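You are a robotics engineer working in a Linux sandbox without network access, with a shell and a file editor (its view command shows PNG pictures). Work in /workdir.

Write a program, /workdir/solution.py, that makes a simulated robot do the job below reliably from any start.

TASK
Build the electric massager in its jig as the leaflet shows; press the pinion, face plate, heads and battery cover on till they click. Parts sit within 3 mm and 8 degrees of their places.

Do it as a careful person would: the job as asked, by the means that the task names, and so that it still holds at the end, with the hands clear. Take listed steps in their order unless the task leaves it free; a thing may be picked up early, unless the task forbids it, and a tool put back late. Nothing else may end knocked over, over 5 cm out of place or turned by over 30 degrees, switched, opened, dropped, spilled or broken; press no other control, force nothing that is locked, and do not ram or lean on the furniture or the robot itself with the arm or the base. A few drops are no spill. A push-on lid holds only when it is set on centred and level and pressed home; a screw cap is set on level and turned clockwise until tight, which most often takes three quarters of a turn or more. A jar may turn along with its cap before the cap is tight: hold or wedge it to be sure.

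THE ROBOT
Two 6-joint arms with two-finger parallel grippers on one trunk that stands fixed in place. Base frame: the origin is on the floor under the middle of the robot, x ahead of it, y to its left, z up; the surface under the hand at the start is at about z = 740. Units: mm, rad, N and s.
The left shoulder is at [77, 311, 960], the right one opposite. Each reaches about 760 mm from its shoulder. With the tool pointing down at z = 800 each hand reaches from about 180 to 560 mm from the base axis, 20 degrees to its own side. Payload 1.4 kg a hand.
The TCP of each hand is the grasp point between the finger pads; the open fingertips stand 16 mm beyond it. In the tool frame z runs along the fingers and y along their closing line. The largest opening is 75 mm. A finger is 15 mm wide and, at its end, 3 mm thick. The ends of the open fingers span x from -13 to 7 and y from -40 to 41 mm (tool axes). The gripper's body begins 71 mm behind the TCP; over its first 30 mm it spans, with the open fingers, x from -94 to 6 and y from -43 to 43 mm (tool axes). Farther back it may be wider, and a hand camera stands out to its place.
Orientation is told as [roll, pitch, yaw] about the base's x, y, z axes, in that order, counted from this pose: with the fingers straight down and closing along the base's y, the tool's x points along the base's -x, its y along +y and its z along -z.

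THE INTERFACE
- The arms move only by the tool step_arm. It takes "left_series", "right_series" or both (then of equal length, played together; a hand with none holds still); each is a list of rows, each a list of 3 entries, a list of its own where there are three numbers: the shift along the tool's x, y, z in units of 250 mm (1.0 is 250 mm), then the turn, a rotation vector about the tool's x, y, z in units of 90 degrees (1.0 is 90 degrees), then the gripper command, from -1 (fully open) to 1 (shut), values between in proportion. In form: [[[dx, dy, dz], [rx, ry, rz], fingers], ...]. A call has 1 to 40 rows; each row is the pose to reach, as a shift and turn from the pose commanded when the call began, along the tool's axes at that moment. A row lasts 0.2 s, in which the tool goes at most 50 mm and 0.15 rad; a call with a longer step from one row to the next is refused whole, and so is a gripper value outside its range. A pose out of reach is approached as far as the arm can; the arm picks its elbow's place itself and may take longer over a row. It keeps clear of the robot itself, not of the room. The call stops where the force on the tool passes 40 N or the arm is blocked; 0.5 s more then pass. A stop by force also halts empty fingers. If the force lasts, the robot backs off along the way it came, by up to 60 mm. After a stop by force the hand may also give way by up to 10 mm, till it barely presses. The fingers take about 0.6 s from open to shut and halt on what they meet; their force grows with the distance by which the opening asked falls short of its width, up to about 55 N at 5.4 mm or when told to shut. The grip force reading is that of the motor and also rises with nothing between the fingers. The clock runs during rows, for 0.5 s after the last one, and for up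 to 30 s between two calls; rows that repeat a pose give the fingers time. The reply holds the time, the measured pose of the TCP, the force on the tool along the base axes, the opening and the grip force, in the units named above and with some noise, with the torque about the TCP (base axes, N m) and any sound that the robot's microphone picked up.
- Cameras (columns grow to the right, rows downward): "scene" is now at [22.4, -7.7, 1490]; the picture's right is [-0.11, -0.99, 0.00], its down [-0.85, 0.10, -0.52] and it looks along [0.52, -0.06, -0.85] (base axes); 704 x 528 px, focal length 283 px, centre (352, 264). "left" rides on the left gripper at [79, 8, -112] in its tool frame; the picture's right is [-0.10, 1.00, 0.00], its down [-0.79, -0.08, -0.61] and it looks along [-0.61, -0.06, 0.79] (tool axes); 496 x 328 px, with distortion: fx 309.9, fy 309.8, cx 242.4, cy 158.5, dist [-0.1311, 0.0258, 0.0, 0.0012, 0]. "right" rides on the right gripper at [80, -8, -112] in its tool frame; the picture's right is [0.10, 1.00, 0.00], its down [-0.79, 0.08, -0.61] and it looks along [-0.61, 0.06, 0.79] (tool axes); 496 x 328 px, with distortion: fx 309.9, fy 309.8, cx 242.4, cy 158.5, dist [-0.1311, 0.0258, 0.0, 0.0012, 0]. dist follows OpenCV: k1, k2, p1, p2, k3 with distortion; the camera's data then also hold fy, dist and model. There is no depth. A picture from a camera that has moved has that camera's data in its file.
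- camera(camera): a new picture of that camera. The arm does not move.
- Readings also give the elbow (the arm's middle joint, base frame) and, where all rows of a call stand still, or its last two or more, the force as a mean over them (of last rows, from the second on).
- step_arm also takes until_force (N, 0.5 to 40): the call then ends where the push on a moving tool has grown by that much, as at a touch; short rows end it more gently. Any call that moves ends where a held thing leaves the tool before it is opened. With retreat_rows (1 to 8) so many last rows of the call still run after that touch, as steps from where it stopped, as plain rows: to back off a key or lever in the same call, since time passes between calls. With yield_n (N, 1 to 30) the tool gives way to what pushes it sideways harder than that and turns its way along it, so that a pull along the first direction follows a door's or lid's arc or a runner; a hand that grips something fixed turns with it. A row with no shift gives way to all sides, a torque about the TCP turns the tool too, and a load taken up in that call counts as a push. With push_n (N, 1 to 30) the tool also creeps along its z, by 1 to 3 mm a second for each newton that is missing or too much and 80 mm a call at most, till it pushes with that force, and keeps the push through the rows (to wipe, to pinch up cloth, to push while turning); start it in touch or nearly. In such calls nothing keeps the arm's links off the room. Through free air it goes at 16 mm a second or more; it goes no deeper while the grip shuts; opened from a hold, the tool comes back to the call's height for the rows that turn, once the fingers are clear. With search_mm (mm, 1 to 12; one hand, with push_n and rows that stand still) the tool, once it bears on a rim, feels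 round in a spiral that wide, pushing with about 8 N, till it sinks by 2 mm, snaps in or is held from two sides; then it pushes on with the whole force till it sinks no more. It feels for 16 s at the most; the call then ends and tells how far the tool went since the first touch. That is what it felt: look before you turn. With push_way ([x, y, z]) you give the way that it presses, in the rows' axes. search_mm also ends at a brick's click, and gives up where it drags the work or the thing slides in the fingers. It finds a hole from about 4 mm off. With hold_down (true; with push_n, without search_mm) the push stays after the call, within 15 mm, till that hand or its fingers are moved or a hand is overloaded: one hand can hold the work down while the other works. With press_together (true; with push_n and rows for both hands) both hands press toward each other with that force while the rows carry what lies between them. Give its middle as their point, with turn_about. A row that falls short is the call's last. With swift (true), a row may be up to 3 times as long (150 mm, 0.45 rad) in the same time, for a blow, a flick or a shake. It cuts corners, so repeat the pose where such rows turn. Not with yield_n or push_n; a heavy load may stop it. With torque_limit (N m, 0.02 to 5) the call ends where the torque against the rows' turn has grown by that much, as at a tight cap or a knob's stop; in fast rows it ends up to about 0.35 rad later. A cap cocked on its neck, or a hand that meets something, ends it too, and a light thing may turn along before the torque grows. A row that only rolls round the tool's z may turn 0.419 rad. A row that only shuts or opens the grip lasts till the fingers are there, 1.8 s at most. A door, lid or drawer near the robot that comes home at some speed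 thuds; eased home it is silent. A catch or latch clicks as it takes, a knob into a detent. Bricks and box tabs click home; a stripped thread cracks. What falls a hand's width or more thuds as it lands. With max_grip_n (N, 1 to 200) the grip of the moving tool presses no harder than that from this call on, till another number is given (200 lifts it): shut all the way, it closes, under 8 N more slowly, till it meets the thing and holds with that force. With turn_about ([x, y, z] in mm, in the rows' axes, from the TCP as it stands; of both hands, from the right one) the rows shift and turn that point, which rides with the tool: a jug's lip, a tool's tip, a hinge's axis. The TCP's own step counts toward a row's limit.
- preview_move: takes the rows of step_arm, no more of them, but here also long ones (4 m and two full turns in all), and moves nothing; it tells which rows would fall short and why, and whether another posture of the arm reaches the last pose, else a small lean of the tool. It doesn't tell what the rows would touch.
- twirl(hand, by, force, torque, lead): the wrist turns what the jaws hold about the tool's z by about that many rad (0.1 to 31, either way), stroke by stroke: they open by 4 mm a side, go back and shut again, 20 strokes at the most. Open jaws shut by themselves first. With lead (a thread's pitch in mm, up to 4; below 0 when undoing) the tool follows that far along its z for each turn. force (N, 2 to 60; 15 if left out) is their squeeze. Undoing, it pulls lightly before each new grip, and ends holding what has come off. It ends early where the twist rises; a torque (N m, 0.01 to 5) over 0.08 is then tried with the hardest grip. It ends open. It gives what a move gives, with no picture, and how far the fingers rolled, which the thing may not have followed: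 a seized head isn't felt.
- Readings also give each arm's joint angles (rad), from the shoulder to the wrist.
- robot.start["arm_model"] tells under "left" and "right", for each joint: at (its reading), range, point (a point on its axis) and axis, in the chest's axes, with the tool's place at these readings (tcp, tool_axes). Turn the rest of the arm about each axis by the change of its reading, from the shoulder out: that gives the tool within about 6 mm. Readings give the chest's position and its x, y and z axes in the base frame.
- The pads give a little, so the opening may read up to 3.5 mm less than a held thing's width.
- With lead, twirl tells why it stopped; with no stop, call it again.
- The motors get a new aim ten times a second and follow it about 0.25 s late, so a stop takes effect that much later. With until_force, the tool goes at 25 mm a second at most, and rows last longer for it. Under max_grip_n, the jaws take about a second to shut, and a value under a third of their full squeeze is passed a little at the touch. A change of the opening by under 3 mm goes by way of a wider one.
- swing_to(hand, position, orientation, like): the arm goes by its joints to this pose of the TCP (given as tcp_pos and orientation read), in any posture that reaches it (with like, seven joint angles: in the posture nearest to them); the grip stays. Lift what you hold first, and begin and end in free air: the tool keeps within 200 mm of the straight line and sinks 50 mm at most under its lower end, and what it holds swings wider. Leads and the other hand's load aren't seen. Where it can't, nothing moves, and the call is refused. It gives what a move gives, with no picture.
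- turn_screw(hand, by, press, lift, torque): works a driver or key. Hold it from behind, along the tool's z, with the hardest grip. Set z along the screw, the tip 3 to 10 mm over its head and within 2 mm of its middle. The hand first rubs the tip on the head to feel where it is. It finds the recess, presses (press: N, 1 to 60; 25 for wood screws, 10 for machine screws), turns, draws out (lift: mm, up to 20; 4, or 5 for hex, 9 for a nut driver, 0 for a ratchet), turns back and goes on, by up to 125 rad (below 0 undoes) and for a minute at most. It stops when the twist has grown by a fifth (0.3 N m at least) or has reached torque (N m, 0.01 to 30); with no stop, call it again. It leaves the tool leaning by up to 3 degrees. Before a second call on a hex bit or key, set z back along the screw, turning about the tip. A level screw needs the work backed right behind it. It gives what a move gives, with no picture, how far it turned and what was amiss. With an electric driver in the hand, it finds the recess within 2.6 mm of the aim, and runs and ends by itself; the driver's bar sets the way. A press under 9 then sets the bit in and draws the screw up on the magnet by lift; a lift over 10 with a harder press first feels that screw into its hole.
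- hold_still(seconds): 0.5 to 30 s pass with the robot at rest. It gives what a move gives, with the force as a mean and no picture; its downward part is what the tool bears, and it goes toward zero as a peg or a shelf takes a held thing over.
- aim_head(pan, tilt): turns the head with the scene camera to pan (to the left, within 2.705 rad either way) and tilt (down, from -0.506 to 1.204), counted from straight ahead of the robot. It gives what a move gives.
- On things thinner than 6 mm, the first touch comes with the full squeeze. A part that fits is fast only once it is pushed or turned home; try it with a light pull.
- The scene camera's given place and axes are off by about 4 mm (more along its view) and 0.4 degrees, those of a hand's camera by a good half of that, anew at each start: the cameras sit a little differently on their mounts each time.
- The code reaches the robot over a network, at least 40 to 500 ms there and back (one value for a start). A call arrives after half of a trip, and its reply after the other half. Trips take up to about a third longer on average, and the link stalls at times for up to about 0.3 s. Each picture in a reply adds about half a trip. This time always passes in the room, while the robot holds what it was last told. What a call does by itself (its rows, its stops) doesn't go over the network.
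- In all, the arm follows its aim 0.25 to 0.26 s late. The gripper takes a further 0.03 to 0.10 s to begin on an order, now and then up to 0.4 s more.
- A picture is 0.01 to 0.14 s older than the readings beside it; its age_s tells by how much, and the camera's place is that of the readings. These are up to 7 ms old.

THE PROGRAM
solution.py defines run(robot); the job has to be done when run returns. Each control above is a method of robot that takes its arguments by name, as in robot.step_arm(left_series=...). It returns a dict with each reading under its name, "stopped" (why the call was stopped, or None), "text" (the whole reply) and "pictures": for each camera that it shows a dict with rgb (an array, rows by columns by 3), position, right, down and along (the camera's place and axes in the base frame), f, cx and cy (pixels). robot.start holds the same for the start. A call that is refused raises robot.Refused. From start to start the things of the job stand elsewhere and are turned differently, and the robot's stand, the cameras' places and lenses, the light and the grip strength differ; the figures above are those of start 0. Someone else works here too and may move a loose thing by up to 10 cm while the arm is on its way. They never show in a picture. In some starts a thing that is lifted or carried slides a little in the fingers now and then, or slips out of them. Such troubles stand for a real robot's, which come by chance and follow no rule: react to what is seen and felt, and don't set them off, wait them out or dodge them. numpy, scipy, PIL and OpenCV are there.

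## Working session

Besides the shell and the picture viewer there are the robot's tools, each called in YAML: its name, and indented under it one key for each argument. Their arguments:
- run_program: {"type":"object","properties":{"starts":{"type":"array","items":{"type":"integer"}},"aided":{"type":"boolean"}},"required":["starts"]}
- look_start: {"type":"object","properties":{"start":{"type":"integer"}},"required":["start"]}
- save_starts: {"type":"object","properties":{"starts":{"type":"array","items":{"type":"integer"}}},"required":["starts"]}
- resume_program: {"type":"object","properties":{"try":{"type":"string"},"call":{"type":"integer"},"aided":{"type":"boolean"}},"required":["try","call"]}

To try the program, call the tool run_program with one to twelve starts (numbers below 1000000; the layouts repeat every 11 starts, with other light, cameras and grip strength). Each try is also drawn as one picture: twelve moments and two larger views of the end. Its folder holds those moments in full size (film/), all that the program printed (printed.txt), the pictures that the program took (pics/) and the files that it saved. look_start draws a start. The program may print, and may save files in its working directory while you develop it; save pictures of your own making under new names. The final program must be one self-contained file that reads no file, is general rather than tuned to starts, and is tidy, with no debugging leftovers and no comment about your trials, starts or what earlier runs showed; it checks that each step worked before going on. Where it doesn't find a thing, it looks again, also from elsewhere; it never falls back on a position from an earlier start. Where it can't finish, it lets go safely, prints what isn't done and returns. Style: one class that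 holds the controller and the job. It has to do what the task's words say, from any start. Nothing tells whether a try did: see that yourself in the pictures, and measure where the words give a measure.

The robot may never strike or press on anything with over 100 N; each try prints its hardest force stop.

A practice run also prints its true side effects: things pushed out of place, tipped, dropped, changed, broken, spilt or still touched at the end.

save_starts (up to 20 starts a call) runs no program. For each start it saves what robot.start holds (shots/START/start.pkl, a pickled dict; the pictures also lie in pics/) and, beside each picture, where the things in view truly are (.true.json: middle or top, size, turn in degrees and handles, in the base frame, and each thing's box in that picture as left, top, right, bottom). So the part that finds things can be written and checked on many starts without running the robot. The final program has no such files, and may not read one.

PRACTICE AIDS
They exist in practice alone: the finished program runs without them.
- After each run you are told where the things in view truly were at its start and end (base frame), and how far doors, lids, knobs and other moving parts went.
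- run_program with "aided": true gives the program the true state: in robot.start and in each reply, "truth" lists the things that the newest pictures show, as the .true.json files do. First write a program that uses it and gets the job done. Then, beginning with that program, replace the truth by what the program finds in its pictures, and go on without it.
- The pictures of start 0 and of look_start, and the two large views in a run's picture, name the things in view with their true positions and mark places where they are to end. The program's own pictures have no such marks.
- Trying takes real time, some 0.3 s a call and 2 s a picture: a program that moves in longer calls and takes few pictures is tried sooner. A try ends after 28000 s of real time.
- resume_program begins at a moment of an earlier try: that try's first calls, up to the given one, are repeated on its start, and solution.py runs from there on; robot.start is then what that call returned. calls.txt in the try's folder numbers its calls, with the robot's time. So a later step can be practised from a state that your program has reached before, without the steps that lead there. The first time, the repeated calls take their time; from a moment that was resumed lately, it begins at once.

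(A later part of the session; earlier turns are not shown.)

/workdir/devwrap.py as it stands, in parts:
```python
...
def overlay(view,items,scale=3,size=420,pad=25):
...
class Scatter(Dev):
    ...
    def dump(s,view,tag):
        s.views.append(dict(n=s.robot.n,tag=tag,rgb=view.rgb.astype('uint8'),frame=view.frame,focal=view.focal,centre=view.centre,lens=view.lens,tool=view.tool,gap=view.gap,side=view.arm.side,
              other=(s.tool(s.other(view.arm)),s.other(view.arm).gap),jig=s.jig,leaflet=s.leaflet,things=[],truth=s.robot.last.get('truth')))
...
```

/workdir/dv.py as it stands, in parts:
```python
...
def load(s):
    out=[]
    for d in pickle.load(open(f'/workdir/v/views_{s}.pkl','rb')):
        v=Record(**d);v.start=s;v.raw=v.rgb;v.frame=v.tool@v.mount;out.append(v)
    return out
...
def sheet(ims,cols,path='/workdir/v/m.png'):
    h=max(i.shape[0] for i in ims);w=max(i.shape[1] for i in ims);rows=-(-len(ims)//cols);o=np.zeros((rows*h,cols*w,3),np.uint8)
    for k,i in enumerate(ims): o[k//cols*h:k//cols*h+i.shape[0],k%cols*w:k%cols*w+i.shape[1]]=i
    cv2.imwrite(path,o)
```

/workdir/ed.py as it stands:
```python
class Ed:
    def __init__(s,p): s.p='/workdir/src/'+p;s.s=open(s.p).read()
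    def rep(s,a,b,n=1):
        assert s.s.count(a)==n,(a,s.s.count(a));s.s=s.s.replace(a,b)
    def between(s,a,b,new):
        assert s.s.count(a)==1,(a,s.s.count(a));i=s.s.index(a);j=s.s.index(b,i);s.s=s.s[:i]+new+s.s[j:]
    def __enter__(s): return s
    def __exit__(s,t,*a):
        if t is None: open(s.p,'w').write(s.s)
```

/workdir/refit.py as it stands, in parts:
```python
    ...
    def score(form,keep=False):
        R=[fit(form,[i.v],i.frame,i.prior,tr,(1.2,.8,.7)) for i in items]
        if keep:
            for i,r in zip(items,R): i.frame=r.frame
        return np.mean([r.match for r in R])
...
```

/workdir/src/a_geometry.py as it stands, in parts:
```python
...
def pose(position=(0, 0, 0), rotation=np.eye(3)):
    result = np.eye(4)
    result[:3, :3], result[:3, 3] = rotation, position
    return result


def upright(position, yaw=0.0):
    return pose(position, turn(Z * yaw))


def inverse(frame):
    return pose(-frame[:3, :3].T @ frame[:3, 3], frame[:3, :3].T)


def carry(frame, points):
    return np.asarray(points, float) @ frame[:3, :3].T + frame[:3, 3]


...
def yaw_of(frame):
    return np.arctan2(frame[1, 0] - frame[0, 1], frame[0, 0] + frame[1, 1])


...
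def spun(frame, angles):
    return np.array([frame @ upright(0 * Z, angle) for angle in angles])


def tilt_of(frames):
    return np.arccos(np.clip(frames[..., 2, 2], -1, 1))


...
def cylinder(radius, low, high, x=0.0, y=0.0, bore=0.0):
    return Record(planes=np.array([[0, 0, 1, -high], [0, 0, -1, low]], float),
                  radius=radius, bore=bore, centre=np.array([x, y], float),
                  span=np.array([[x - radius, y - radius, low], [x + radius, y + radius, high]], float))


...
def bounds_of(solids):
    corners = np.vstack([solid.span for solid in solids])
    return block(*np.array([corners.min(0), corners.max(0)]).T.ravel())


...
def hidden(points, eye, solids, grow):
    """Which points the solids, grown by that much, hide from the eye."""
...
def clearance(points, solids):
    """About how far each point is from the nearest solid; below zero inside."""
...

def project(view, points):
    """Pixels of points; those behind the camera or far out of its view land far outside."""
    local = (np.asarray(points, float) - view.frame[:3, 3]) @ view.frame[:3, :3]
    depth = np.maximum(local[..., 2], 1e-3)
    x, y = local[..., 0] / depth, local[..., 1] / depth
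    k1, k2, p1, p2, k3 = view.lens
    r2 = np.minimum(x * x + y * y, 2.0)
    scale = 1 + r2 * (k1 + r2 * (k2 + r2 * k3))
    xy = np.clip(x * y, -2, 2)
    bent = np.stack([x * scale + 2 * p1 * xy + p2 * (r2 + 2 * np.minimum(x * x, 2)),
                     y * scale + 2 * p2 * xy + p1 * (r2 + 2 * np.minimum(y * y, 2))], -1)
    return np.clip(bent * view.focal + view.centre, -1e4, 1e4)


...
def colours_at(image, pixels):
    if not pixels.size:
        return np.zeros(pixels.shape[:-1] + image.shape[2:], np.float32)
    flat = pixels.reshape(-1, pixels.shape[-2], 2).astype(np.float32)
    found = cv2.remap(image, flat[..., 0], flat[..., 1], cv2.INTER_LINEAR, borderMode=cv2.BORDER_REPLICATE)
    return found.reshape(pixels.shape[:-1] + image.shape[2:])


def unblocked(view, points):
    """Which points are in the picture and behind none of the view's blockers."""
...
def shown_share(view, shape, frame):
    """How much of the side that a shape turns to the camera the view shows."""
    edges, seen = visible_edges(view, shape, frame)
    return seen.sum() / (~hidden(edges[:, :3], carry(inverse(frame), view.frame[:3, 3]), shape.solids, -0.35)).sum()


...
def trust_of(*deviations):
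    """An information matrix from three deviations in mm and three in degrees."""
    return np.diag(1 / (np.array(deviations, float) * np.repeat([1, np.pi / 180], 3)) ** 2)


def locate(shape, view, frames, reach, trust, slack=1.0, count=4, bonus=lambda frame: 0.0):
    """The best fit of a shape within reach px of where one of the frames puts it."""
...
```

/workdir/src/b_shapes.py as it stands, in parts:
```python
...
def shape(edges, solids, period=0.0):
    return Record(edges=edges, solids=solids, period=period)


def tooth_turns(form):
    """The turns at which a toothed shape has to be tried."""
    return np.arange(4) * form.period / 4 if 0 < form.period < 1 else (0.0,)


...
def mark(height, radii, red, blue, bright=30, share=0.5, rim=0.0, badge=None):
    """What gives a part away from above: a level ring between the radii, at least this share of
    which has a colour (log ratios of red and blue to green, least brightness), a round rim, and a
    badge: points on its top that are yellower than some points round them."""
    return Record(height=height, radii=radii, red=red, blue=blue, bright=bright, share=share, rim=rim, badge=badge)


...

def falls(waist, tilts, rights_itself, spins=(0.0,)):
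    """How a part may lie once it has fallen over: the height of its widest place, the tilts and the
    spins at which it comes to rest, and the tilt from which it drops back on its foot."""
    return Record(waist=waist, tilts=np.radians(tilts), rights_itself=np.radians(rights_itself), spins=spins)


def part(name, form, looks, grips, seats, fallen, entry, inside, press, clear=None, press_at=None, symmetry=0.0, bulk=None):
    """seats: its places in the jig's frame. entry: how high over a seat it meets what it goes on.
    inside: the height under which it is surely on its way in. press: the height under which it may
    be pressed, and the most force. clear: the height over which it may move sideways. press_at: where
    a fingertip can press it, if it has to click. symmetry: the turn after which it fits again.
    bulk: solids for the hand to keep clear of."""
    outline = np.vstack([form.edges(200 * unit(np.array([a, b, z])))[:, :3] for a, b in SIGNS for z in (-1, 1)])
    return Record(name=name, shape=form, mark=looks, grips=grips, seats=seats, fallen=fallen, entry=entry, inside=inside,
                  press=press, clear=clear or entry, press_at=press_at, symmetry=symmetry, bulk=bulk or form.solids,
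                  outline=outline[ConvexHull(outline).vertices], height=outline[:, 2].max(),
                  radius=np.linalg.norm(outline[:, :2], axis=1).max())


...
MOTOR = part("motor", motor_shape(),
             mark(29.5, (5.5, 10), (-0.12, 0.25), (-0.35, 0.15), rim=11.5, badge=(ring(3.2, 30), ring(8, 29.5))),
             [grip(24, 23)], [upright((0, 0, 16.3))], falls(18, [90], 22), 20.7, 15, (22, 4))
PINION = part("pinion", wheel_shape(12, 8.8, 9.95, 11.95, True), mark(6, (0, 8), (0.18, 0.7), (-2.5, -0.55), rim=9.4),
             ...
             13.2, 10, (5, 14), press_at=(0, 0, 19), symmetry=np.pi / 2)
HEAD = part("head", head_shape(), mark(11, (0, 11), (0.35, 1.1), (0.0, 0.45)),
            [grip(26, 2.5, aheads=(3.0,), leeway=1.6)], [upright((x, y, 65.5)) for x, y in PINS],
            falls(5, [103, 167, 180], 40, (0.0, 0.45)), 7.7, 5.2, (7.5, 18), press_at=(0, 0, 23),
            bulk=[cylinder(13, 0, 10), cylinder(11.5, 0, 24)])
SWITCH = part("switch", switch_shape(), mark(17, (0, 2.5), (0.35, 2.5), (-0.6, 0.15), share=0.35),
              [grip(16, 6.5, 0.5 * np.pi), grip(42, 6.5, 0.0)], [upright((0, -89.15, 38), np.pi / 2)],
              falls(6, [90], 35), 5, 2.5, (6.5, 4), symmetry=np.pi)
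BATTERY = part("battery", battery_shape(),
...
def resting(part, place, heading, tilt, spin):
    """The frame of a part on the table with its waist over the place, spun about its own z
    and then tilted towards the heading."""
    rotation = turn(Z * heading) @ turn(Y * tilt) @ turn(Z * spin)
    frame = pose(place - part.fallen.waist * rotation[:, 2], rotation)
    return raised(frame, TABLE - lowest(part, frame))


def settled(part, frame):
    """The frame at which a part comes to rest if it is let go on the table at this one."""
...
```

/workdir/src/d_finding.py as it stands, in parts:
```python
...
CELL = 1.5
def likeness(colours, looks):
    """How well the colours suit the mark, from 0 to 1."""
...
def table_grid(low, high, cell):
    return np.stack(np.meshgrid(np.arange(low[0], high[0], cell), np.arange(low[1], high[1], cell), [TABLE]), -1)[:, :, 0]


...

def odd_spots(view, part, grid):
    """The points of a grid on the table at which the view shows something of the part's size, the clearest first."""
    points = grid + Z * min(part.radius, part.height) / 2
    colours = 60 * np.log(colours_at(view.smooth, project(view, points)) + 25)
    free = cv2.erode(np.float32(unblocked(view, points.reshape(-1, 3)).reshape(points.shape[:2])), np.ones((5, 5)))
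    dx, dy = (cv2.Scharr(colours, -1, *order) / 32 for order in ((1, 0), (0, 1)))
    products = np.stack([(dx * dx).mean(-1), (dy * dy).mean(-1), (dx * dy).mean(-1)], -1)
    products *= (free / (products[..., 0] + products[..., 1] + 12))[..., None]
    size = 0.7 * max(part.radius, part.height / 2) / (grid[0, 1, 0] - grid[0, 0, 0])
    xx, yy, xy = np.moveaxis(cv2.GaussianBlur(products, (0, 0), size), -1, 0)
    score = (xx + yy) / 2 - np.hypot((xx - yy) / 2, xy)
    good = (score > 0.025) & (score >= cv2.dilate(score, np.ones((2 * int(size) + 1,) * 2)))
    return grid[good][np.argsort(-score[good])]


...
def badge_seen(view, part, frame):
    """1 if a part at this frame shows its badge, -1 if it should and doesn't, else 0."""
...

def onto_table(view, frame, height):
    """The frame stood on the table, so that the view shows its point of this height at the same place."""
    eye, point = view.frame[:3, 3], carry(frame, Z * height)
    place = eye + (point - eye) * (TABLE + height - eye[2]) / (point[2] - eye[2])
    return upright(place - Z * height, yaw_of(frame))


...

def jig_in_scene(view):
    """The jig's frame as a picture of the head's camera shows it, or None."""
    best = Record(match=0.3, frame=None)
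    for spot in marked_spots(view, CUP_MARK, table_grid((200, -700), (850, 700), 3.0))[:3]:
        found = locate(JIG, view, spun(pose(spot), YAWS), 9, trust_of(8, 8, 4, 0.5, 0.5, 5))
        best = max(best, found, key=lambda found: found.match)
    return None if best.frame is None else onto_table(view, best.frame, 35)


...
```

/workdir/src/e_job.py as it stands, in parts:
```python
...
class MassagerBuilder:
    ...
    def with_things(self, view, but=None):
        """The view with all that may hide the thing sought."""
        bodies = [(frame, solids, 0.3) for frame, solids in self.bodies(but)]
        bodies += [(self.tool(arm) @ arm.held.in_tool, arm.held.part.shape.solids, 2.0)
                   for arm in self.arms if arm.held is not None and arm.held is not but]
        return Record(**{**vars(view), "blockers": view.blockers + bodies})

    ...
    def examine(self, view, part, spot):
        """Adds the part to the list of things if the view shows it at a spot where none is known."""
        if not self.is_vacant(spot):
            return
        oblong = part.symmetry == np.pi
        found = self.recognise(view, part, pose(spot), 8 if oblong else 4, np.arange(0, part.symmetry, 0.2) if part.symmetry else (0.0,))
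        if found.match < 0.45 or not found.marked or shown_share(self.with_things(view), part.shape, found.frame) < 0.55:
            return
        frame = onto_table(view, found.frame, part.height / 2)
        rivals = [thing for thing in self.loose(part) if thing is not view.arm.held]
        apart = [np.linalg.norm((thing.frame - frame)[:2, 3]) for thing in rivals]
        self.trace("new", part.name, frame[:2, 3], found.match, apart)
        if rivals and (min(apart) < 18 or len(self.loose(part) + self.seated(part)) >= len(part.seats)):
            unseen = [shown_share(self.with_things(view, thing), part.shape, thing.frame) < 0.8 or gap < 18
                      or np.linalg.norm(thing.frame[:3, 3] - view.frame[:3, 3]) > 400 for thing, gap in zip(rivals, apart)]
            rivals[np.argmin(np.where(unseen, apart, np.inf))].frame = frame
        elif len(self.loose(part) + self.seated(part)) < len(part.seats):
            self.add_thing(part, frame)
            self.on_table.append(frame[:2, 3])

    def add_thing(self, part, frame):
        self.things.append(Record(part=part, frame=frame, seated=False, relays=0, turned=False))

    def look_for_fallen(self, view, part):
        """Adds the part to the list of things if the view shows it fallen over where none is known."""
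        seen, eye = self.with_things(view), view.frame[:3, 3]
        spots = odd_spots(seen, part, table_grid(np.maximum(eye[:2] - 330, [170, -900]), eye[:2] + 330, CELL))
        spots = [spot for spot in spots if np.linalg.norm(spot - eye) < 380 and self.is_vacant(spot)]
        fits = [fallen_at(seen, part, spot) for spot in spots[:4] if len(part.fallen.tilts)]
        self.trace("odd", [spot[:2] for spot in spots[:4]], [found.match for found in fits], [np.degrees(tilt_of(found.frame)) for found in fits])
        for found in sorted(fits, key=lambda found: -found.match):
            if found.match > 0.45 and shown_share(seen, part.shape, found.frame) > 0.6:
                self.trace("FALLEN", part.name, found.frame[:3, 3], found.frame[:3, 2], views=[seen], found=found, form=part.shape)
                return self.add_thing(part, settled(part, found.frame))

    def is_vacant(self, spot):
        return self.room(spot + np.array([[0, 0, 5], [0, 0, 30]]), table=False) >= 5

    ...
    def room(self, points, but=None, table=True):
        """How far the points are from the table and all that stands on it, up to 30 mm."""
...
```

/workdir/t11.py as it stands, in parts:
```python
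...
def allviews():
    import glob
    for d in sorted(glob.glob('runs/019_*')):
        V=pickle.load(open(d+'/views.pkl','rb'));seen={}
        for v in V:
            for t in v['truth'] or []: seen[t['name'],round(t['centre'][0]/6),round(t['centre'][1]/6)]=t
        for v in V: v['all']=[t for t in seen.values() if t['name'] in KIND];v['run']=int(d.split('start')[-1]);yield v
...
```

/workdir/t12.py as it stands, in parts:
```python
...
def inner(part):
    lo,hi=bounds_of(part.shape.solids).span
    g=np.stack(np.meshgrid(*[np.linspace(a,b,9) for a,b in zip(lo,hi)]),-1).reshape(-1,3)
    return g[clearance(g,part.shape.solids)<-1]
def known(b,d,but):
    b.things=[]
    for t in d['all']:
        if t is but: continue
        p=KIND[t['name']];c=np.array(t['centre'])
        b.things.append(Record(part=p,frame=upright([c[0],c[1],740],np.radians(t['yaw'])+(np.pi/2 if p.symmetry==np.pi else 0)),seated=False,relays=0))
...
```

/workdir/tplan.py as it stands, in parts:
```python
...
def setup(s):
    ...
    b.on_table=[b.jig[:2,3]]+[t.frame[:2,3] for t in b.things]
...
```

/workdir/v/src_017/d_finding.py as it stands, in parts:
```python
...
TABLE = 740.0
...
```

```bash
cd /workdir && python3 - <<'EOF'
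from ed import *
with Ed('d_finding.py') as e:
    e.between('def odd_spots(view, part, grid):','    colours = 60 *','''def odd_spots(view, part, grid):
    """The points over a grid on the table at which the view shows something of the part's size, the clearest first."""
    points = grid + Z * min(part.radius, part.height / 2, 12)
''')
    e.rep('''2 * int(size) + 1,) * 2)))
    return grid[good][np.argsort(-score[good])]''','''2 * int(size) + 1,) * 2)))
    return points[good][np.argsort(-score[good])]''')
    e.between('def onto_table(view, frame, height):','def jig_in_scene','''def on_sight_line(view, frame, height, point):
    """The frame shifted along the table till the view shows its point of this height where it shows that point."""
    eye, own = view.frame[:3, 3], carry(frame, Z * height)
    return pose(eye + (point - eye) * (own[2] - eye[2]) / (point[2] - eye[2]) - own) @ frame


def onto_table(view, part, frame):
    """The frame of a part at rest on the table that looks most like this one in the view."""
    return on_sight_line(view, settled(part, frame), part.height / 2, carry(frame, Z * part.height / 2))


def fallen_at(view, part, spot):
    """The best fit of a part that lies near the spot in any of the ways in which it may have fallen."""
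    frames = [on_sight_line(view, resting(part, spot, heading, tilt, spin), part.height / 2, spot)
              for tilt in part.fallen.tilts for spin in part.fallen.spins
              for heading in np.arange(0, 2 * np.pi if tilt < 3 else part.shape.period / len(part.fallen.spins) + 0.01, 0.22)]
    reach = (6 + 0.2 * part.height) * view.focal[0] / np.linalg.norm(spot - view.frame[:3, 3])
    return locate(part.shape, view, frames, min(reach, 20), trust_of(8, 8, 2, 3, 3, 8), count=12,
                  bonus=lambda frame: 0.12 * badge_seen(view, part, frame))


''')
    e.rep('''    return None if best.frame is None else onto_table(view, best.frame, 35)
''','''    if best.frame is None:
        return None
    return on_sight_line(view, upright(Z * TABLE, yaw_of(best.frame)), 35, carry(best.frame, Z * 35))
''')
with Ed('e_job.py') as e:
    e.rep('frame = onto_table(view, found.frame, part.height / 2)','frame = onto_table(view, part, found.frame)')
    e.rep('return self.add_thing(part, settled(part, found.frame))','return self.add_thing(part, onto_table(view, part, found.frame))')
    e.rep('return self.room(spot + np.array([[0, 0, 5], [0, 0, 30]]), table=False) >= 5','return self.room(np.array([[*spot[:2], TABLE + 5], [*spot[:2], TABLE + 30]]), table=False) >= 5')
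EOF
cat > t13.py <<'EOF'
from t12 import *
b=setup(0);out=[];half=int(sys.argv[1]);rng=np.random.default_rng(0)
for i,d in enumerate(allviews()):
    if i%2!=half: continue
    v=mk(d,b);eye=v.frame[:3,3]
    for t in d['all']:
        c=np.array(t['centre']);part=KIND[t['name']]
        if t['tilt']<=3 or np.linalg.norm(c-eye)>(380 if d['tag']=='far' else 200): continue
        known(b,d,t);seen=b.with_things(v)
        if unblocked(seen,c+12*np.array([[1,0,0],[-1,0,0],[0,1,0],[0,-1,0],[0,0,1]])).mean()<1: continue
        spots=odd_spots(seen,part,table_grid(np.maximum(eye[:2]-330,[170,-900]),eye[:2]+330,CELL))
        spots=[s for s in spots if np.linalg.norm(s-eye)<380 and b.is_vacant(s)][:3]
        for k,s in enumerate(spots):
            t0=time.time();f=fallen_at(seen,part,s);fr=onto_table(v,part,f.frame);mid=carry(fr,Z*part.height/2)
            pts=carry(f.frame,inner(part));col=colours_at(v.smooth,project(v,pts))[unblocked(seen,pts)]
            out.append(dict(i=i,run=d['run'],tag=d['tag'],name=part.name,k=k,spot=np.linalg.norm((s-c)[:2]),err=mid-c,true=t['tilt'],tilt=np.degrees(tilt_of(f.frame)),match=f.match,count=f.count,
               share=likeness(col,part.mark).mean() if len(col) else 0,col=col,shown=shown_share(seen,part.shape,f.frame),dist=np.linalg.norm(s-eye),t=time.time()-t0,im=overlay(seen,[(part.shape,f.frame)],size=150,pad=12)))
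pickle.dump(out,open(f'v/t13_{half}.pkl','wb'))
EOF
cat > t14.py <<'EOF'
from t12 import *
O=sum([pickle.load(open(f'v/t13_{h}.pkl','rb')) for h in (0,1)],[]);ims=[]
for p in LEAFLET_ORDER:
    A=[o for o in O if o['name']==p.name]
    if not A: continue
    tr=[o for o in A if o['spot']<22];fa=[o for o in A if o['spot']>=22]
    print(p.name,'time %.1f'%np.mean([o['t'] for o in A]))
    print('  true',' '.join(f"{'F' if o['tag']=='far' else 'c'}{o['spot']:.0f}/{np.linalg.norm(o['err'][:2]):.0f}:{o['true']}>{o['tilt']:.0f}:{o['match']:.2f},{o['share']:.1f}" for o in tr))
    print('  false',' '.join(f"{o['match']:.2f},{o['share']:.1f}" for o in sorted(fa,key=lambda o:-o['match']-o['share'])[:9]))
    for o in tr:
        im=o['im'].copy();cv2.putText(im,f"{o['true']}>{o['tilt']:.0f} {o['match']:.2f}",(2,12),0,0.45,(0,255,255),1);ims.append(im)
sheet(ims[:96],12)
EOF
export OMP_NUM_THREADS=1; python3 t13.py 0 & python3 t13.py 1; wait; python3 t14.py
```

```text
motor time 0.7
  true c8/2:90>91:0.54,0.9 F17/1:90>90:0.48,1.0 c17/4:90>91:0.22,0.9 F14/11:90>84:0.36,0.7 F19/8:90>90:0.39,0.8 c9/0:90>88:0.69,1.0 F17/5:90>90:0.46,1.0 c14/2:90>92:0.29,0.9 c3/1:90>90:0.50,0.8 c9/3:90>91:0.45,0.9
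  false 0.48,1.0 0.48,0.9 0.42,0.9 0.32,1.0 0.40,0.9 0.30,1.0 0.45,0.8 0.40,0.8 0.40,0.8
pinion time 0.3
  true c8/2:180>180:0.39,1.0 F9/4:109>109:0.69,0.8 c6/3:109>108:0.66,0.8 c9/3:109>108:0.53,0.8 c6/1:109>110:0.46,0.8 F8/4:180>179:0.59,1.0 c12/27:180>103:0.41,0.5 c12/2:180>180:0.51,1.0 c12/4:109>109:0.68,1.0 c12/3:109>111:0.41,1.0 c12/2:109>109:0.39,0.9 c19/4:109>110:0.69,1.0 c8/1:109>109:0.46,1.0 c13/1:109>109:0.62,1.0
  false 0.54,0.4 0.31,0.4 0.50,0.0 0.47,0.0 0.47,0.0 0.45,0.0 0.35,0.1 0.43,0.0 0.42,0.0
gear time 0.6
  true F6/2:116>116:0.81,1.0 c6/1:116>117:0.68,0.9 F22/9:180>117:0.42,0.8 F9/2:180>180:0.72,1.0 F6/3:116>116:0.75,1.0 c5/3:180>179:0.82,1.0 c8/3:116>117:0.76,1.0 c3/3:180>179:0.72,1.0 c15/2:116>116:0.49,1.0 F11/2:116>117:0.74,1.0 F17/13:116>115:0.44,0.8 F9/3:116>117:0.80,1.0 F1/3:116>116:0.59,1.0 c15/3:116>116:0.59,1.0 F15/6:116>117:0.56,1.0 c8/2:116>116:0.70,1.0 c16/2:116>115:0.44,1.0 c15/3:116>118:0.43,0.9 c15/7:180>179:0.70,0.8 c15/4:116>117:0.37,0.8 c11/4:180>179:0.66,0.9 c20/16:116>117:0.32,0.8 c18/4:116>117:0.48,0.8 F6/5:116>117:0.66,1.0
  false 0.48,1.0 0.42,1.0 0.52,0.9 0.44,0.9 0.34,1.0 0.30,1.0 0.36,0.9 0.32,1.0 0.37,0.9
head time 2.6
  true F14/7:103>102:0.42,0.9 F21/14:103>104:0.38,0.9 F14/3:102>167:0.42,0.8 F16/4:102>167:0.38,0.9 c19/4:103>166:0.36,0.9 c16/6:103>102:0.36,0.8 c15/3:102>102:0.36,1.0 c15/11:103>103:0.25,0.7 F11/3:167>167:0.74,1.0 c15/2:180>179:0.74,1.0 c11/3:180>179:0.67,0.9 F10/3:103>102:0.48,0.9 F20/3:103>103:0.41,0.9 F10/2:103>102:0.52,1.0 c19/16:103>101:0.43,0.0 c3/2:103>102:0.52,0.8 c14/9:103>166:0.29,0.9 c12/2:103>101:0.55,1.0 F17/5:102>100:0.48,0.8 F16/9:103>104:0.41,1.0 F17/10:103>105:0.43,1.0 F18/3:103>104:0.67,1.0 c21/19:103>103:0.29,0.9 c16/12:103>103:0.27,0.8 F13/4:103>164:0.50,0.9 F18/3:103>103:0.46,0.9 F6/1:180>179:0.80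,1.0 F6/2:180>169:0.73,1.0 c7/1:180>179:0.81,1.0 c16/1:180>171:0.50,1.0 c14/4:103>104:0.27,0.8 c7/4:103>102:0.40,1.0 F6/0:180>180:0.78,0.5 F11/5:180>179:0.71,0.7 c6/4:103>105:0.52,1.0 c9/0:103>104:0.53,1.0 c16/4:103>102:0.39,1.0
  false 0.51,1.0 0.41,1.0 0.47,0.9 0.38,1.0 0.35,1.0 0.35,1.0 0.50,0.8 0.34,1.0 0.31,1.0
switch time 0.3
  true F4/8:90>90:0.45,0.0 c18/29:90>93:0.54,0.0
  false 0.51,0.0 0.50,0.0 0.44,0.0 0.36,0.0
battery time 0.8
  true F17/8:90>89:0.51,0.8 F16/7:90>89:0.49,0.8 c4/2:90>90:1.01,0.5 c17/6:90>180:0.41,1.0 c20/19:90>89:0.35,0.6 F19/9:180>179:0.45,0.9 F13/2:180>89:0.42,1.0 c17/1:180>177:0.81,1.0 c18/5:90>91:0.49,0.9 c18/5:90>180:0.44,1.0 c17/5:180>88:0.55,1.0 c19/35:180>180:0.35,0.2 F22/16:180>87:0.60,1.0
  false 0.65,1.0 0.57,1.0 0.47,0.9 0.39,0.9 0.39,0.9 0.36,0.7 0.48,0.3 0.61,0.0 0.40,0.2
battery cover time 1.5
  true c7/3:180>178:0.48,0.7 F13/2:180>178:0.59,1.0 c2/2:180>180:0.59,0.9
  false 0.32,0.0 0.29,0.0 0.16,0.0 0.15,0.0 0.10,0.0
```

View /workdir/v/m.png

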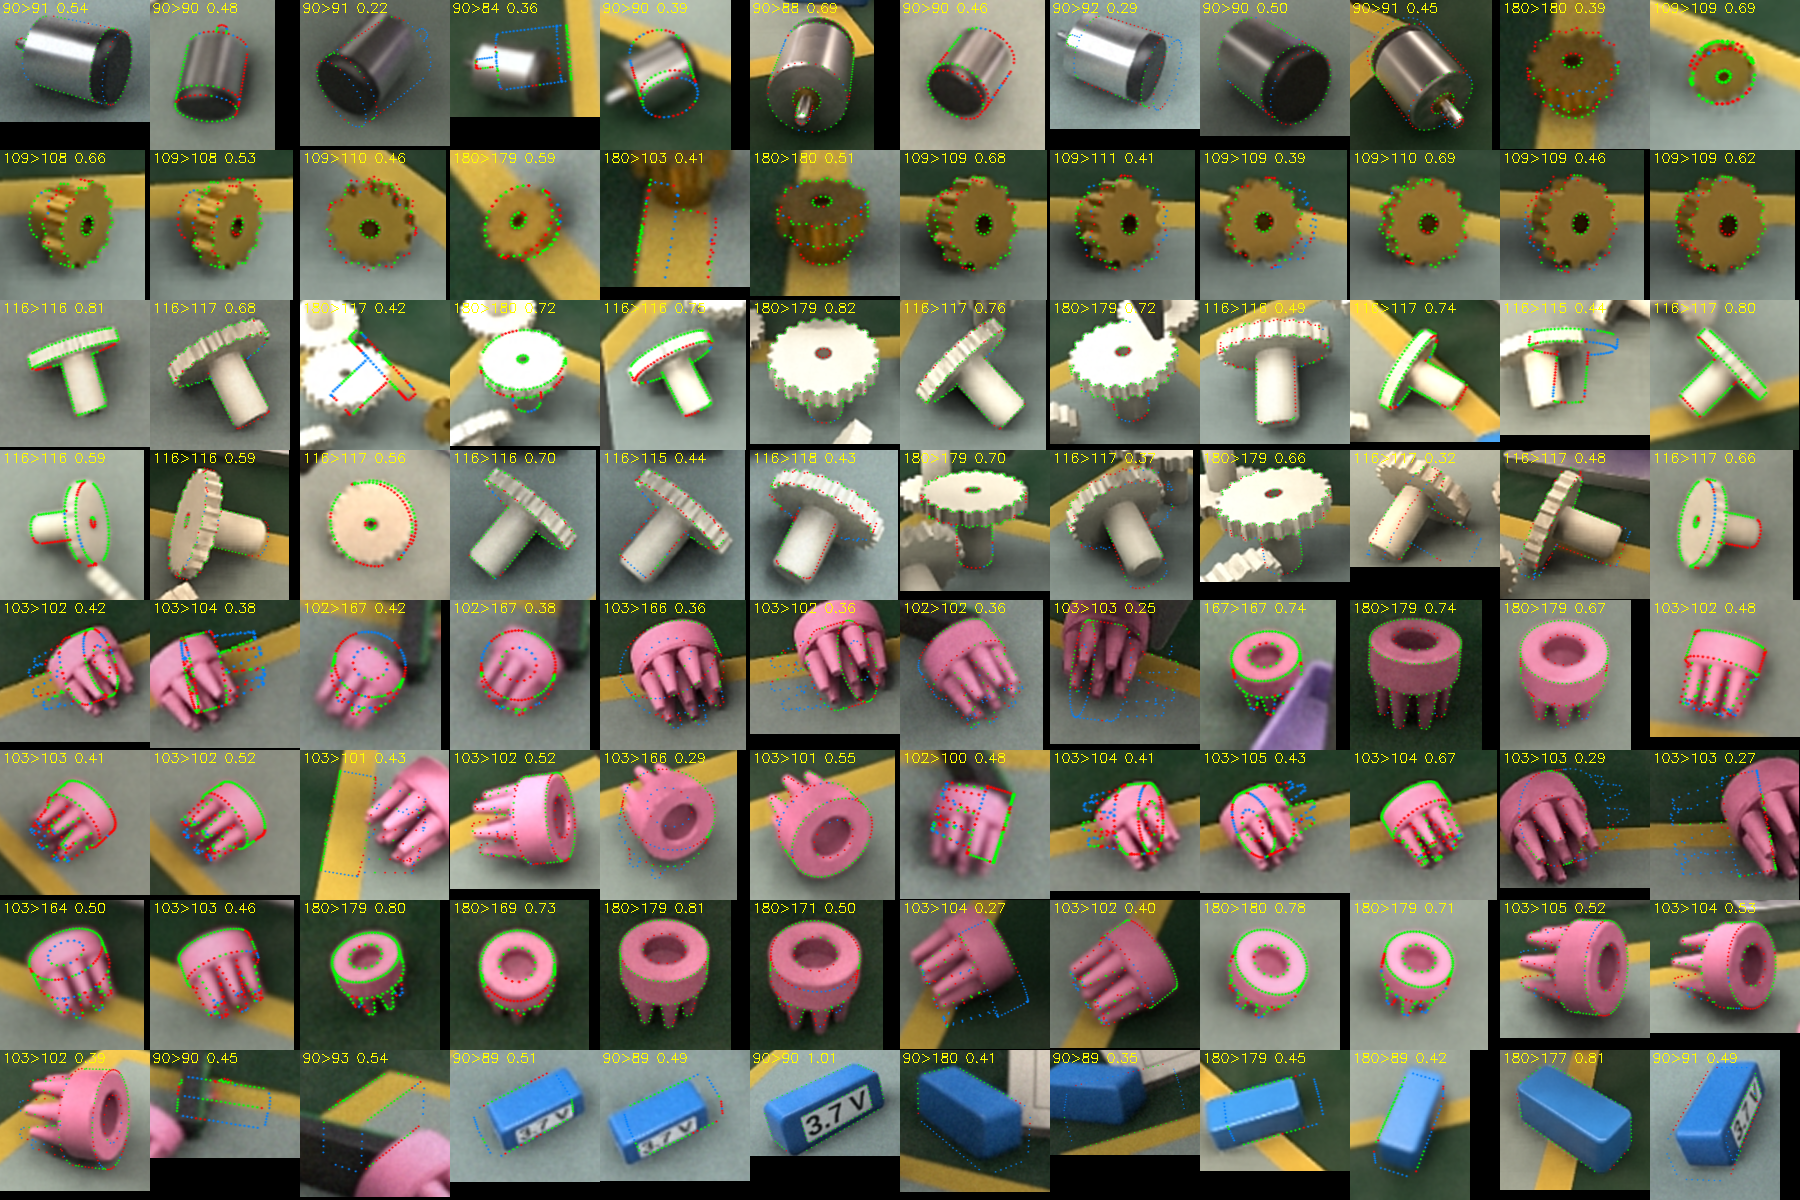

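```bash
cd /workdir && python3 - <<'EOF'
from ed import *
with Ed('a_geometry.py') as e:
    e.rep('''def project(view, points):''','''def shrunk(view, scale):
    """The view with a smaller picture."""
    rgb = cv2.resize(view.rgb, None, fx=scale, fy=scale, interpolation=cv2.INTER_AREA)
    return Record(**{**vars(view), "rgb": rgb, "smooth": cv2.GaussianBlur(rgb, (0, 0), 0.7),
                     "focal": view.focal * scale, "centre": (view.centre + 0.5) * scale - 0.5})


def project(view, points):''')
with Ed('d_finding.py') as e:
    e.between('    reach = (6 + 0.2 * part.height)','def jig_in_scene','''    inner = np.stack(np.meshgrid(*np.linspace(*bounds_of(part.shape.solids).span, 9).T), -1).reshape(-1, 3)
    inner = inner[clearance(inner, part.shape.solids) < -0.5]

    def bonus(frame):
        colours = colours_at(view.smooth, project(view, carry(frame, inner)))
        return 0.12 * badge_seen(view, part, frame) - 0.5 * (1 - likeness(colours, part.fallen.looks or part.mark).mean())

    size, trust = max(part.radius, part.height / 2), trust_of(8, 8, 2, 3, 3, 8)
    pixels = size * view.focal[0] / np.linalg.norm(spot - view.frame[:3, 3])
    found = locate(part.shape, shrunk(view, min(1.0, 16 / pixels)), frames, min(pixels + 4, 19), trust, count=12, bonus=bonus)
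    frame = onto_table(view, part, found.frame)
    found.frame = locate(part.shape, view, spun(frame, tooth_turns(part.shape)), 3, trust).frame
    return found


''')
with Ed('b_shapes.py') as e:
    e.between('def falls(','def part(','''def falls(waist, tilts, rights_itself, spins=(0.0,), looks=None):
    """How a part may lie once it has fallen over: the height of its widest place, the tilts and the spins at
    which it comes to rest, the tilt from which it drops back on its foot, and its colours if not its mark's."""
    return Record(waist=waist, tilts=np.radians(tilts), rights_itself=np.radians(rights_itself), spins=spins, looks=looks)


''')
    e.rep('falls(6, [90], 35)','falls(6, [90], 35, looks=mark(0, None, (-1.5, 0.25), (-0.6, 0.2), 0))')
    e.rep('falls(18, [90], 22)','falls(18, [90], 22, looks=mark(0, None, (-0.06, 0.25), (-0.35, 0.15), 0))')
EOF
export OMP_NUM_THREADS=1; python3 t13.py 0 & python3 t13.py 1; wait; python3 t14.py
```

```text
motor time 0.7
  true c8/2:90>95:0.44,0.9 F17/0:90>91:0.48,1.0 c17/1:90>92:0.37,0.9 F14/9:90>84:0.17,0.8 F19/2:90>89:0.57,0.9 c9/0:90>90:0.65,0.9 F17/6:90>90:0.48,1.0 c14/5:90>92:0.36,1.0 c3/1:90>90:0.53,0.8 c9/2:90>90:0.52,0.9
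  false 0.51,1.0 0.43,1.0 0.43,0.9 0.35,1.0 0.35,1.0 0.39,0.8 0.38,0.8 0.29,0.9 0.18,0.9
pinion time 0.5
  true c8/2:180>178:0.41,1.0 F9/4:109>109:0.56,0.8 c6/3:109>108:0.51,0.8 c9/3:109>108:0.42,0.8 c6/1:109>108:0.36,0.8 F8/4:180>179:0.59,1.0 c12/2:180>179:0.32,1.0 c12/2:180>179:0.49,1.0 c12/4:109>108:0.65,1.0 c12/4:109>107:0.43,1.0 c12/5:109>110:0.37,1.0 c19/5:109>109:0.69,1.0 c8/1:109>108:0.49,1.0 c13/1:109>109:0.62,1.0
  false 0.26,0.3 0.19,0.3 0.00,0.2 0.00,0.1 0.06,0.0 0.00,0.1 0.00,0.0 0.00,0.0 0.00,0.0
gear time 0.9
  true F6/2:116>116:0.79,1.0 c6/1:116>117:0.68,0.9 F22/2:180>180:0.71,1.0 F9/2:180>180:0.72,1.0 F6/4:116>117:0.74,1.0 c5/3:180>180:0.79,1.0 c8/3:116>117:0.76,1.0 c3/3:180>179:0.68,1.0 c15/1:116>117:0.70,1.0 F11/2:116>116:0.72,1.0 F17/1:116>120:0.71,1.0 F9/3:116>117:0.79,1.0 F1/3:116>116:0.59,1.0 c15/4:116>116:0.56,1.0 F15/5:116>116:0.68,1.0 c8/2:116>116:0.68,1.0 c16/2:116>116:0.67,1.0 c15/5:116>117:0.58,0.9 c15/7:180>179:0.55,0.8 c15/4:116>118:0.37,0.8 c11/4:180>180:0.62,0.9 c20/0:116>117:0.49,0.9 c18/1:116>117:0.51,0.8 F6/5:116>117:0.63,1.0
  false 0.62,1.0 0.60,1.0 0.64,0.9 0.52,1.0 0.38,1.0 0.38,1.0 0.38,1.0 0.52,0.8 0.42,0.9
head time 3.7
  true F14/2:103>104:0.61,0.9 F21/3:103>169:0.43,0.9 F14/2:102>104:0.51,0.9 F16/2:102>104:0.39,0.9 c19/10:103>103:0.40,1.0 c16/11:103>105:0.40,1.0 c15/3:102>103:0.43,1.0 c15/11:103>103:0.43,1.0 F11/3:167>167:0.74,1.0 c15/2:180>179:0.80,1.0 c11/3:180>179:0.71,0.9 F10/2:103>102:0.45,0.9 F20/2:103>103:0.43,1.0 F10/2:103>103:0.50,1.0 c19/6:103>166:0.23,0.7 c3/2:103>102:0.41,0.8 c14/2:103>105:0.42,1.0 c12/2:103>105:0.64,1.0 F17/3:102>102:0.47,0.9 F16/2:103>104:0.62,1.0 F17/2:103>104:0.65,1.0 F18/2:103>104:0.66,1.0 c21/8:103>104:0.39,1.0 c16/3:103>101:0.38,1.0 F13/4:103>165:0.44,0.9 F18/2:103>102:0.40,0.8 F6/2:180>180:0.79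,1.0 F6/2:180>169:0.73,1.0 c7/1:180>179:0.85,1.0 c16/1:180>176:0.56,1.0 c14/5:103>102:0.43,1.0 c7/5:103>102:0.50,1.0 F6/0:180>179:0.56,0.6 F11/5:180>179:0.56,0.7 c6/4:103>104:0.64,1.0 c9/1:103>104:0.56,1.0 c16/3:103>105:0.48,1.0
  false 0.78,1.0 0.49,1.0 0.46,1.0 0.43,1.0 0.42,1.0 0.42,1.0 0.41,1.0 0.40,1.0 0.40,1.0
switch time 0.6
  true F4/23:90>90:0.40,0.0 c18/29:90>93:0.51,0.0
  false 0.58,0.0 0.52,0.0 0.41,0.0 0.32,0.0
battery time 1.3
  true F17/3:90>91:0.81,0.9 F16/2:90>91:0.90,0.9 c4/2:90>90:0.78,0.5 c17/8:90>180:0.58,1.0 c20/5:90>90:0.77,1.0 F19/0:180>179:0.90,1.0 F13/5:180>90:0.57,1.0 c17/1:180>180:0.70,1.0 c18/1:90>90:0.68,0.9 c18/4:90>179:0.61,1.0 c17/6:180>90:0.75,1.0 c19/1:180>180:0.79,0.8 F22/3:180>87:0.88,1.0
  false 0.86,1.0 0.86,1.0 0.79,1.0 0.66,1.0 0.53,1.0 0.64,0.9 0.71,0.8 0.53,0.9 0.46,1.0
battery cover time 2.1
  true c7/3:180>178:0.59,0.7 F13/2:180>179:0.61,1.0 c2/3:180>177:0.62,0.9
  false 0.23,0.0 0.00,0.0 0.00,0.0 0.00,0.0 0.00,0.0
```

View /workdir/v/m.png

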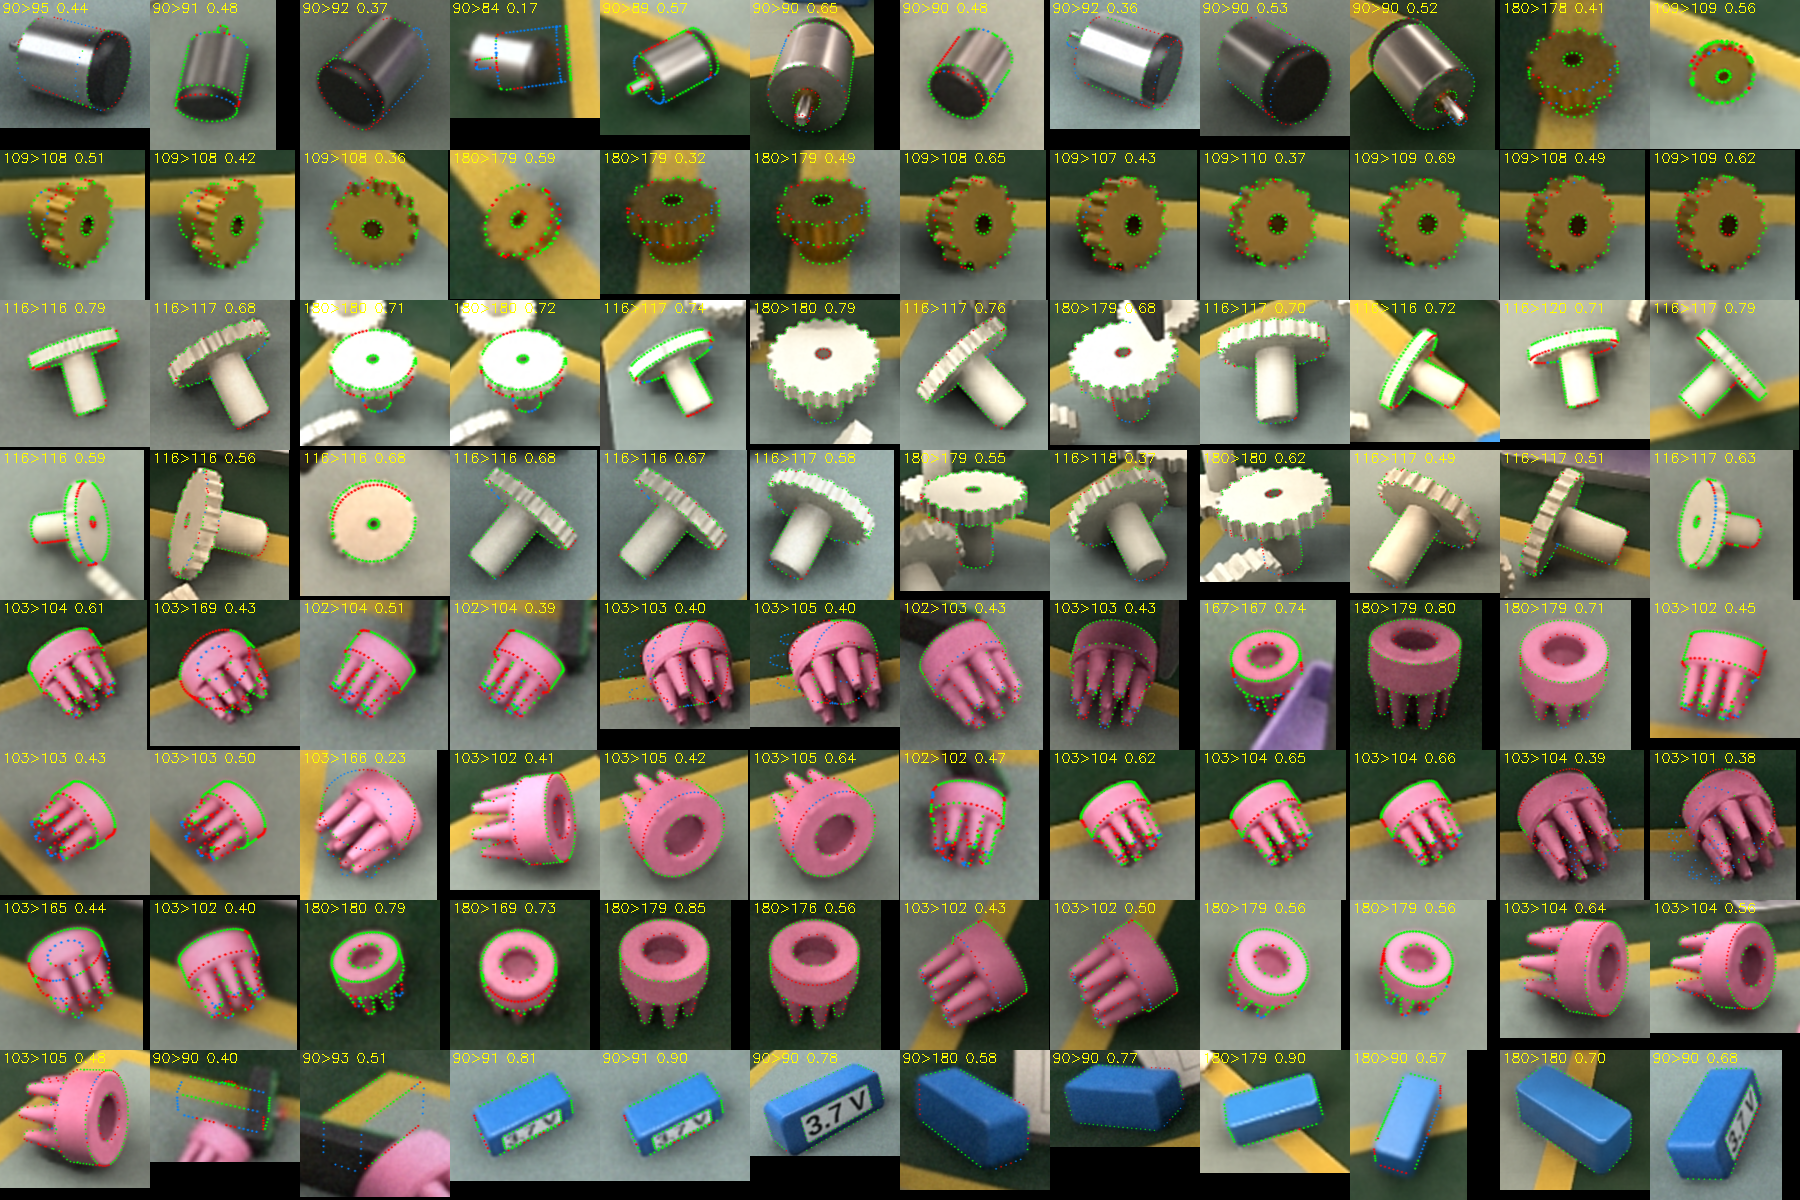

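```bash
cd /workdir && python3 - <<'EOF'
from ed import *
with Ed('d_finding.py') as e:
    e.between('    inner = np.stack(np.meshgrid','    found = locate(part.shape, shrunk','''    size, trust = max(part.radius, part.height / 2), trust_of(8, 8, 2, 3, 3, 8)
    eye, steps = view.frame[:3, 3], np.linspace(-2.4, 2.4, 49) * size
    backdrop = eye + 1.5 * (spot - eye + np.array(list(itertools.product(steps, steps))) @ view.frame[:3, :2].T)
    coloured = likeness(colours_at(view.smooth, project(view, backdrop)), part.fallen.looks or part.mark)

    def covered(frame, solids):
        return hidden(carry(inverse(frame), backdrop), carry(inverse(frame), eye), solids, 0.0)

    def bonus(frame):
        under = coloured[covered(frame, part.fallen.coloured or part.shape.solids)]
        return 0.12 * badge_seen(view, part, frame) - 0.5 * (1 - under.sum() / max(1, len(under)))

    pixels = size * view.focal[0] / np.linalg.norm(spot - eye)
''')
with Ed('b_shapes.py') as e:
    e.between('def falls(','def part(','''def falls(waist, tilts, rights_itself, spins=(0.0,), looks=None, coloured=None):
    """How a part may lie once it has fallen over: the height of its widest place, the tilts and the spins at
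    which it comes to rest, the tilt from which it drops back on its foot, and its colours if not its mark's."""
    return Record(waist=waist, tilts=np.radians(tilts), rights_itself=np.radians(rights_itself), spins=spins, looks=looks, coloured=coloured)


''')
    e.rep('falls(6, [90], 35, looks=mark(0, None, (-1.5, 0.25), (-0.6, 0.2), 0))','falls(6, [90], 35, coloured=[cylinder(2.8, 15, 17.5)])')
    e.rep('(0.0, 0.45))','(np.pi / 7,))') if False else None
    e.rep('falls(5, [103, 167, 180], 40, (0.0, 0.45))','falls(5, [103, 167, 180], 40, (np.pi / 7,))')
EOF
cat >> t14.py <<'EOF'
ims=[]
for p in (MOTOR,SWITCH,HEAD):
    A=[o for o in O if o['name']==p.name]
    for o in sorted([o for o in A if (np.linalg.norm(o['err'][:2])>6.5 or abs(o['tilt']-o['true'])>20 or p is SWITCH)],key=lambda o:-o['match'])[:16]:
        im=o['im'].copy();cv2.putText(im,f"{p.name[:2]} {o['true']}>{o['tilt']:.0f} {o['match']:.2f}",(2,12),0,0.45,(0,255,255),1);ims.append(im)
sheet(ims,10)
EOF
sed -i 's/if t\[.tilt.\]<=3 or/if part.name not in sys.argv[2] or t["tilt"]<=3 or/' t13.py
export OMP_NUM_THREADS=1; python3 t13.py 0 motor,switch,head & python3 t13.py 1 motor,switch,head; wait; python3 t14.py
```

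```text
motor time 0.9
  true c8/2:90>95:0.36,0.9 F17/0:90>91:0.43,1.0 c17/1:90>92:0.33,0.9 F14/17:90>84:0.14,0.5 F19/2:90>89:0.50,0.9 c9/0:90>90:0.56,0.9 F17/6:90>90:0.48,1.0 c14/5:90>92:0.27,1.0 c3/1:90>90:0.52,0.8 c9/2:90>90:0.41,0.9
  false 0.51,1.0 0.39,1.0 0.35,1.0 0.35,1.0 0.39,0.9 0.36,0.8 0.36,0.8 0.28,0.9 0.12,0.9
head time 2.1
  true F14/2:103>105:0.46,0.9 F21/3:103>170:0.37,0.9 F14/2:102>104:0.48,0.9 F16/2:102>104:0.33,0.9 c19/10:103>102:0.30,1.0 c16/10:103>103:0.31,1.0 c15/4:102>166:0.30,1.0 c15/11:103>103:0.30,1.0 F11/3:167>166:0.67,1.0 c15/2:180>179:0.77,1.0 c11/3:180>179:0.69,0.9 F10/2:103>103:0.37,0.9 F20/2:103>103:0.34,1.0 F10/2:103>103:0.41,1.0 c19/7:103>166:0.19,0.7 c3/2:103>102:0.38,0.8 c14/2:103>105:0.34,1.0 c12/2:103>105:0.53,1.0 F17/3:102>103:0.42,0.9 F16/2:103>104:0.51,1.0 F17/2:103>104:0.52,1.0 F18/2:103>105:0.53,1.0 c21/8:103>105:0.34,1.0 c16/4:103>101:0.30,1.0 F13/4:103>164:0.41,0.9 F18/2:103>102:0.34,0.8 F6/2:180>179:0.72,1.0 F6/1:180>180:0.75,1.0 c7/1:180>179:0.85,1.0 c16/1:180>176:0.56,1.0 c14/5:103>102:0.39,1.0 c7/5:103>102:0.49,1.0 F6/0:180>179:0.53,0.5 F11/5:180>179:0.51,0.7 c6/5:103>104:0.59,1.0 c9/1:103>104:0.48,1.0 c16/3:103>105:0.40,1.0
  false 0.74,1.0 0.45,1.0 0.42,1.0 0.42,1.0 0.42,1.0 0.38,1.0 0.40,1.0 0.36,1.0 0.39,0.9
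switch time 0.6
  true F4/23:90>90:0.02,0.0 c18/29:90>93:0.15,0.0
  false 0.18,0.0 0.07,0.0 0.06,0.0 0.03,0.0
```

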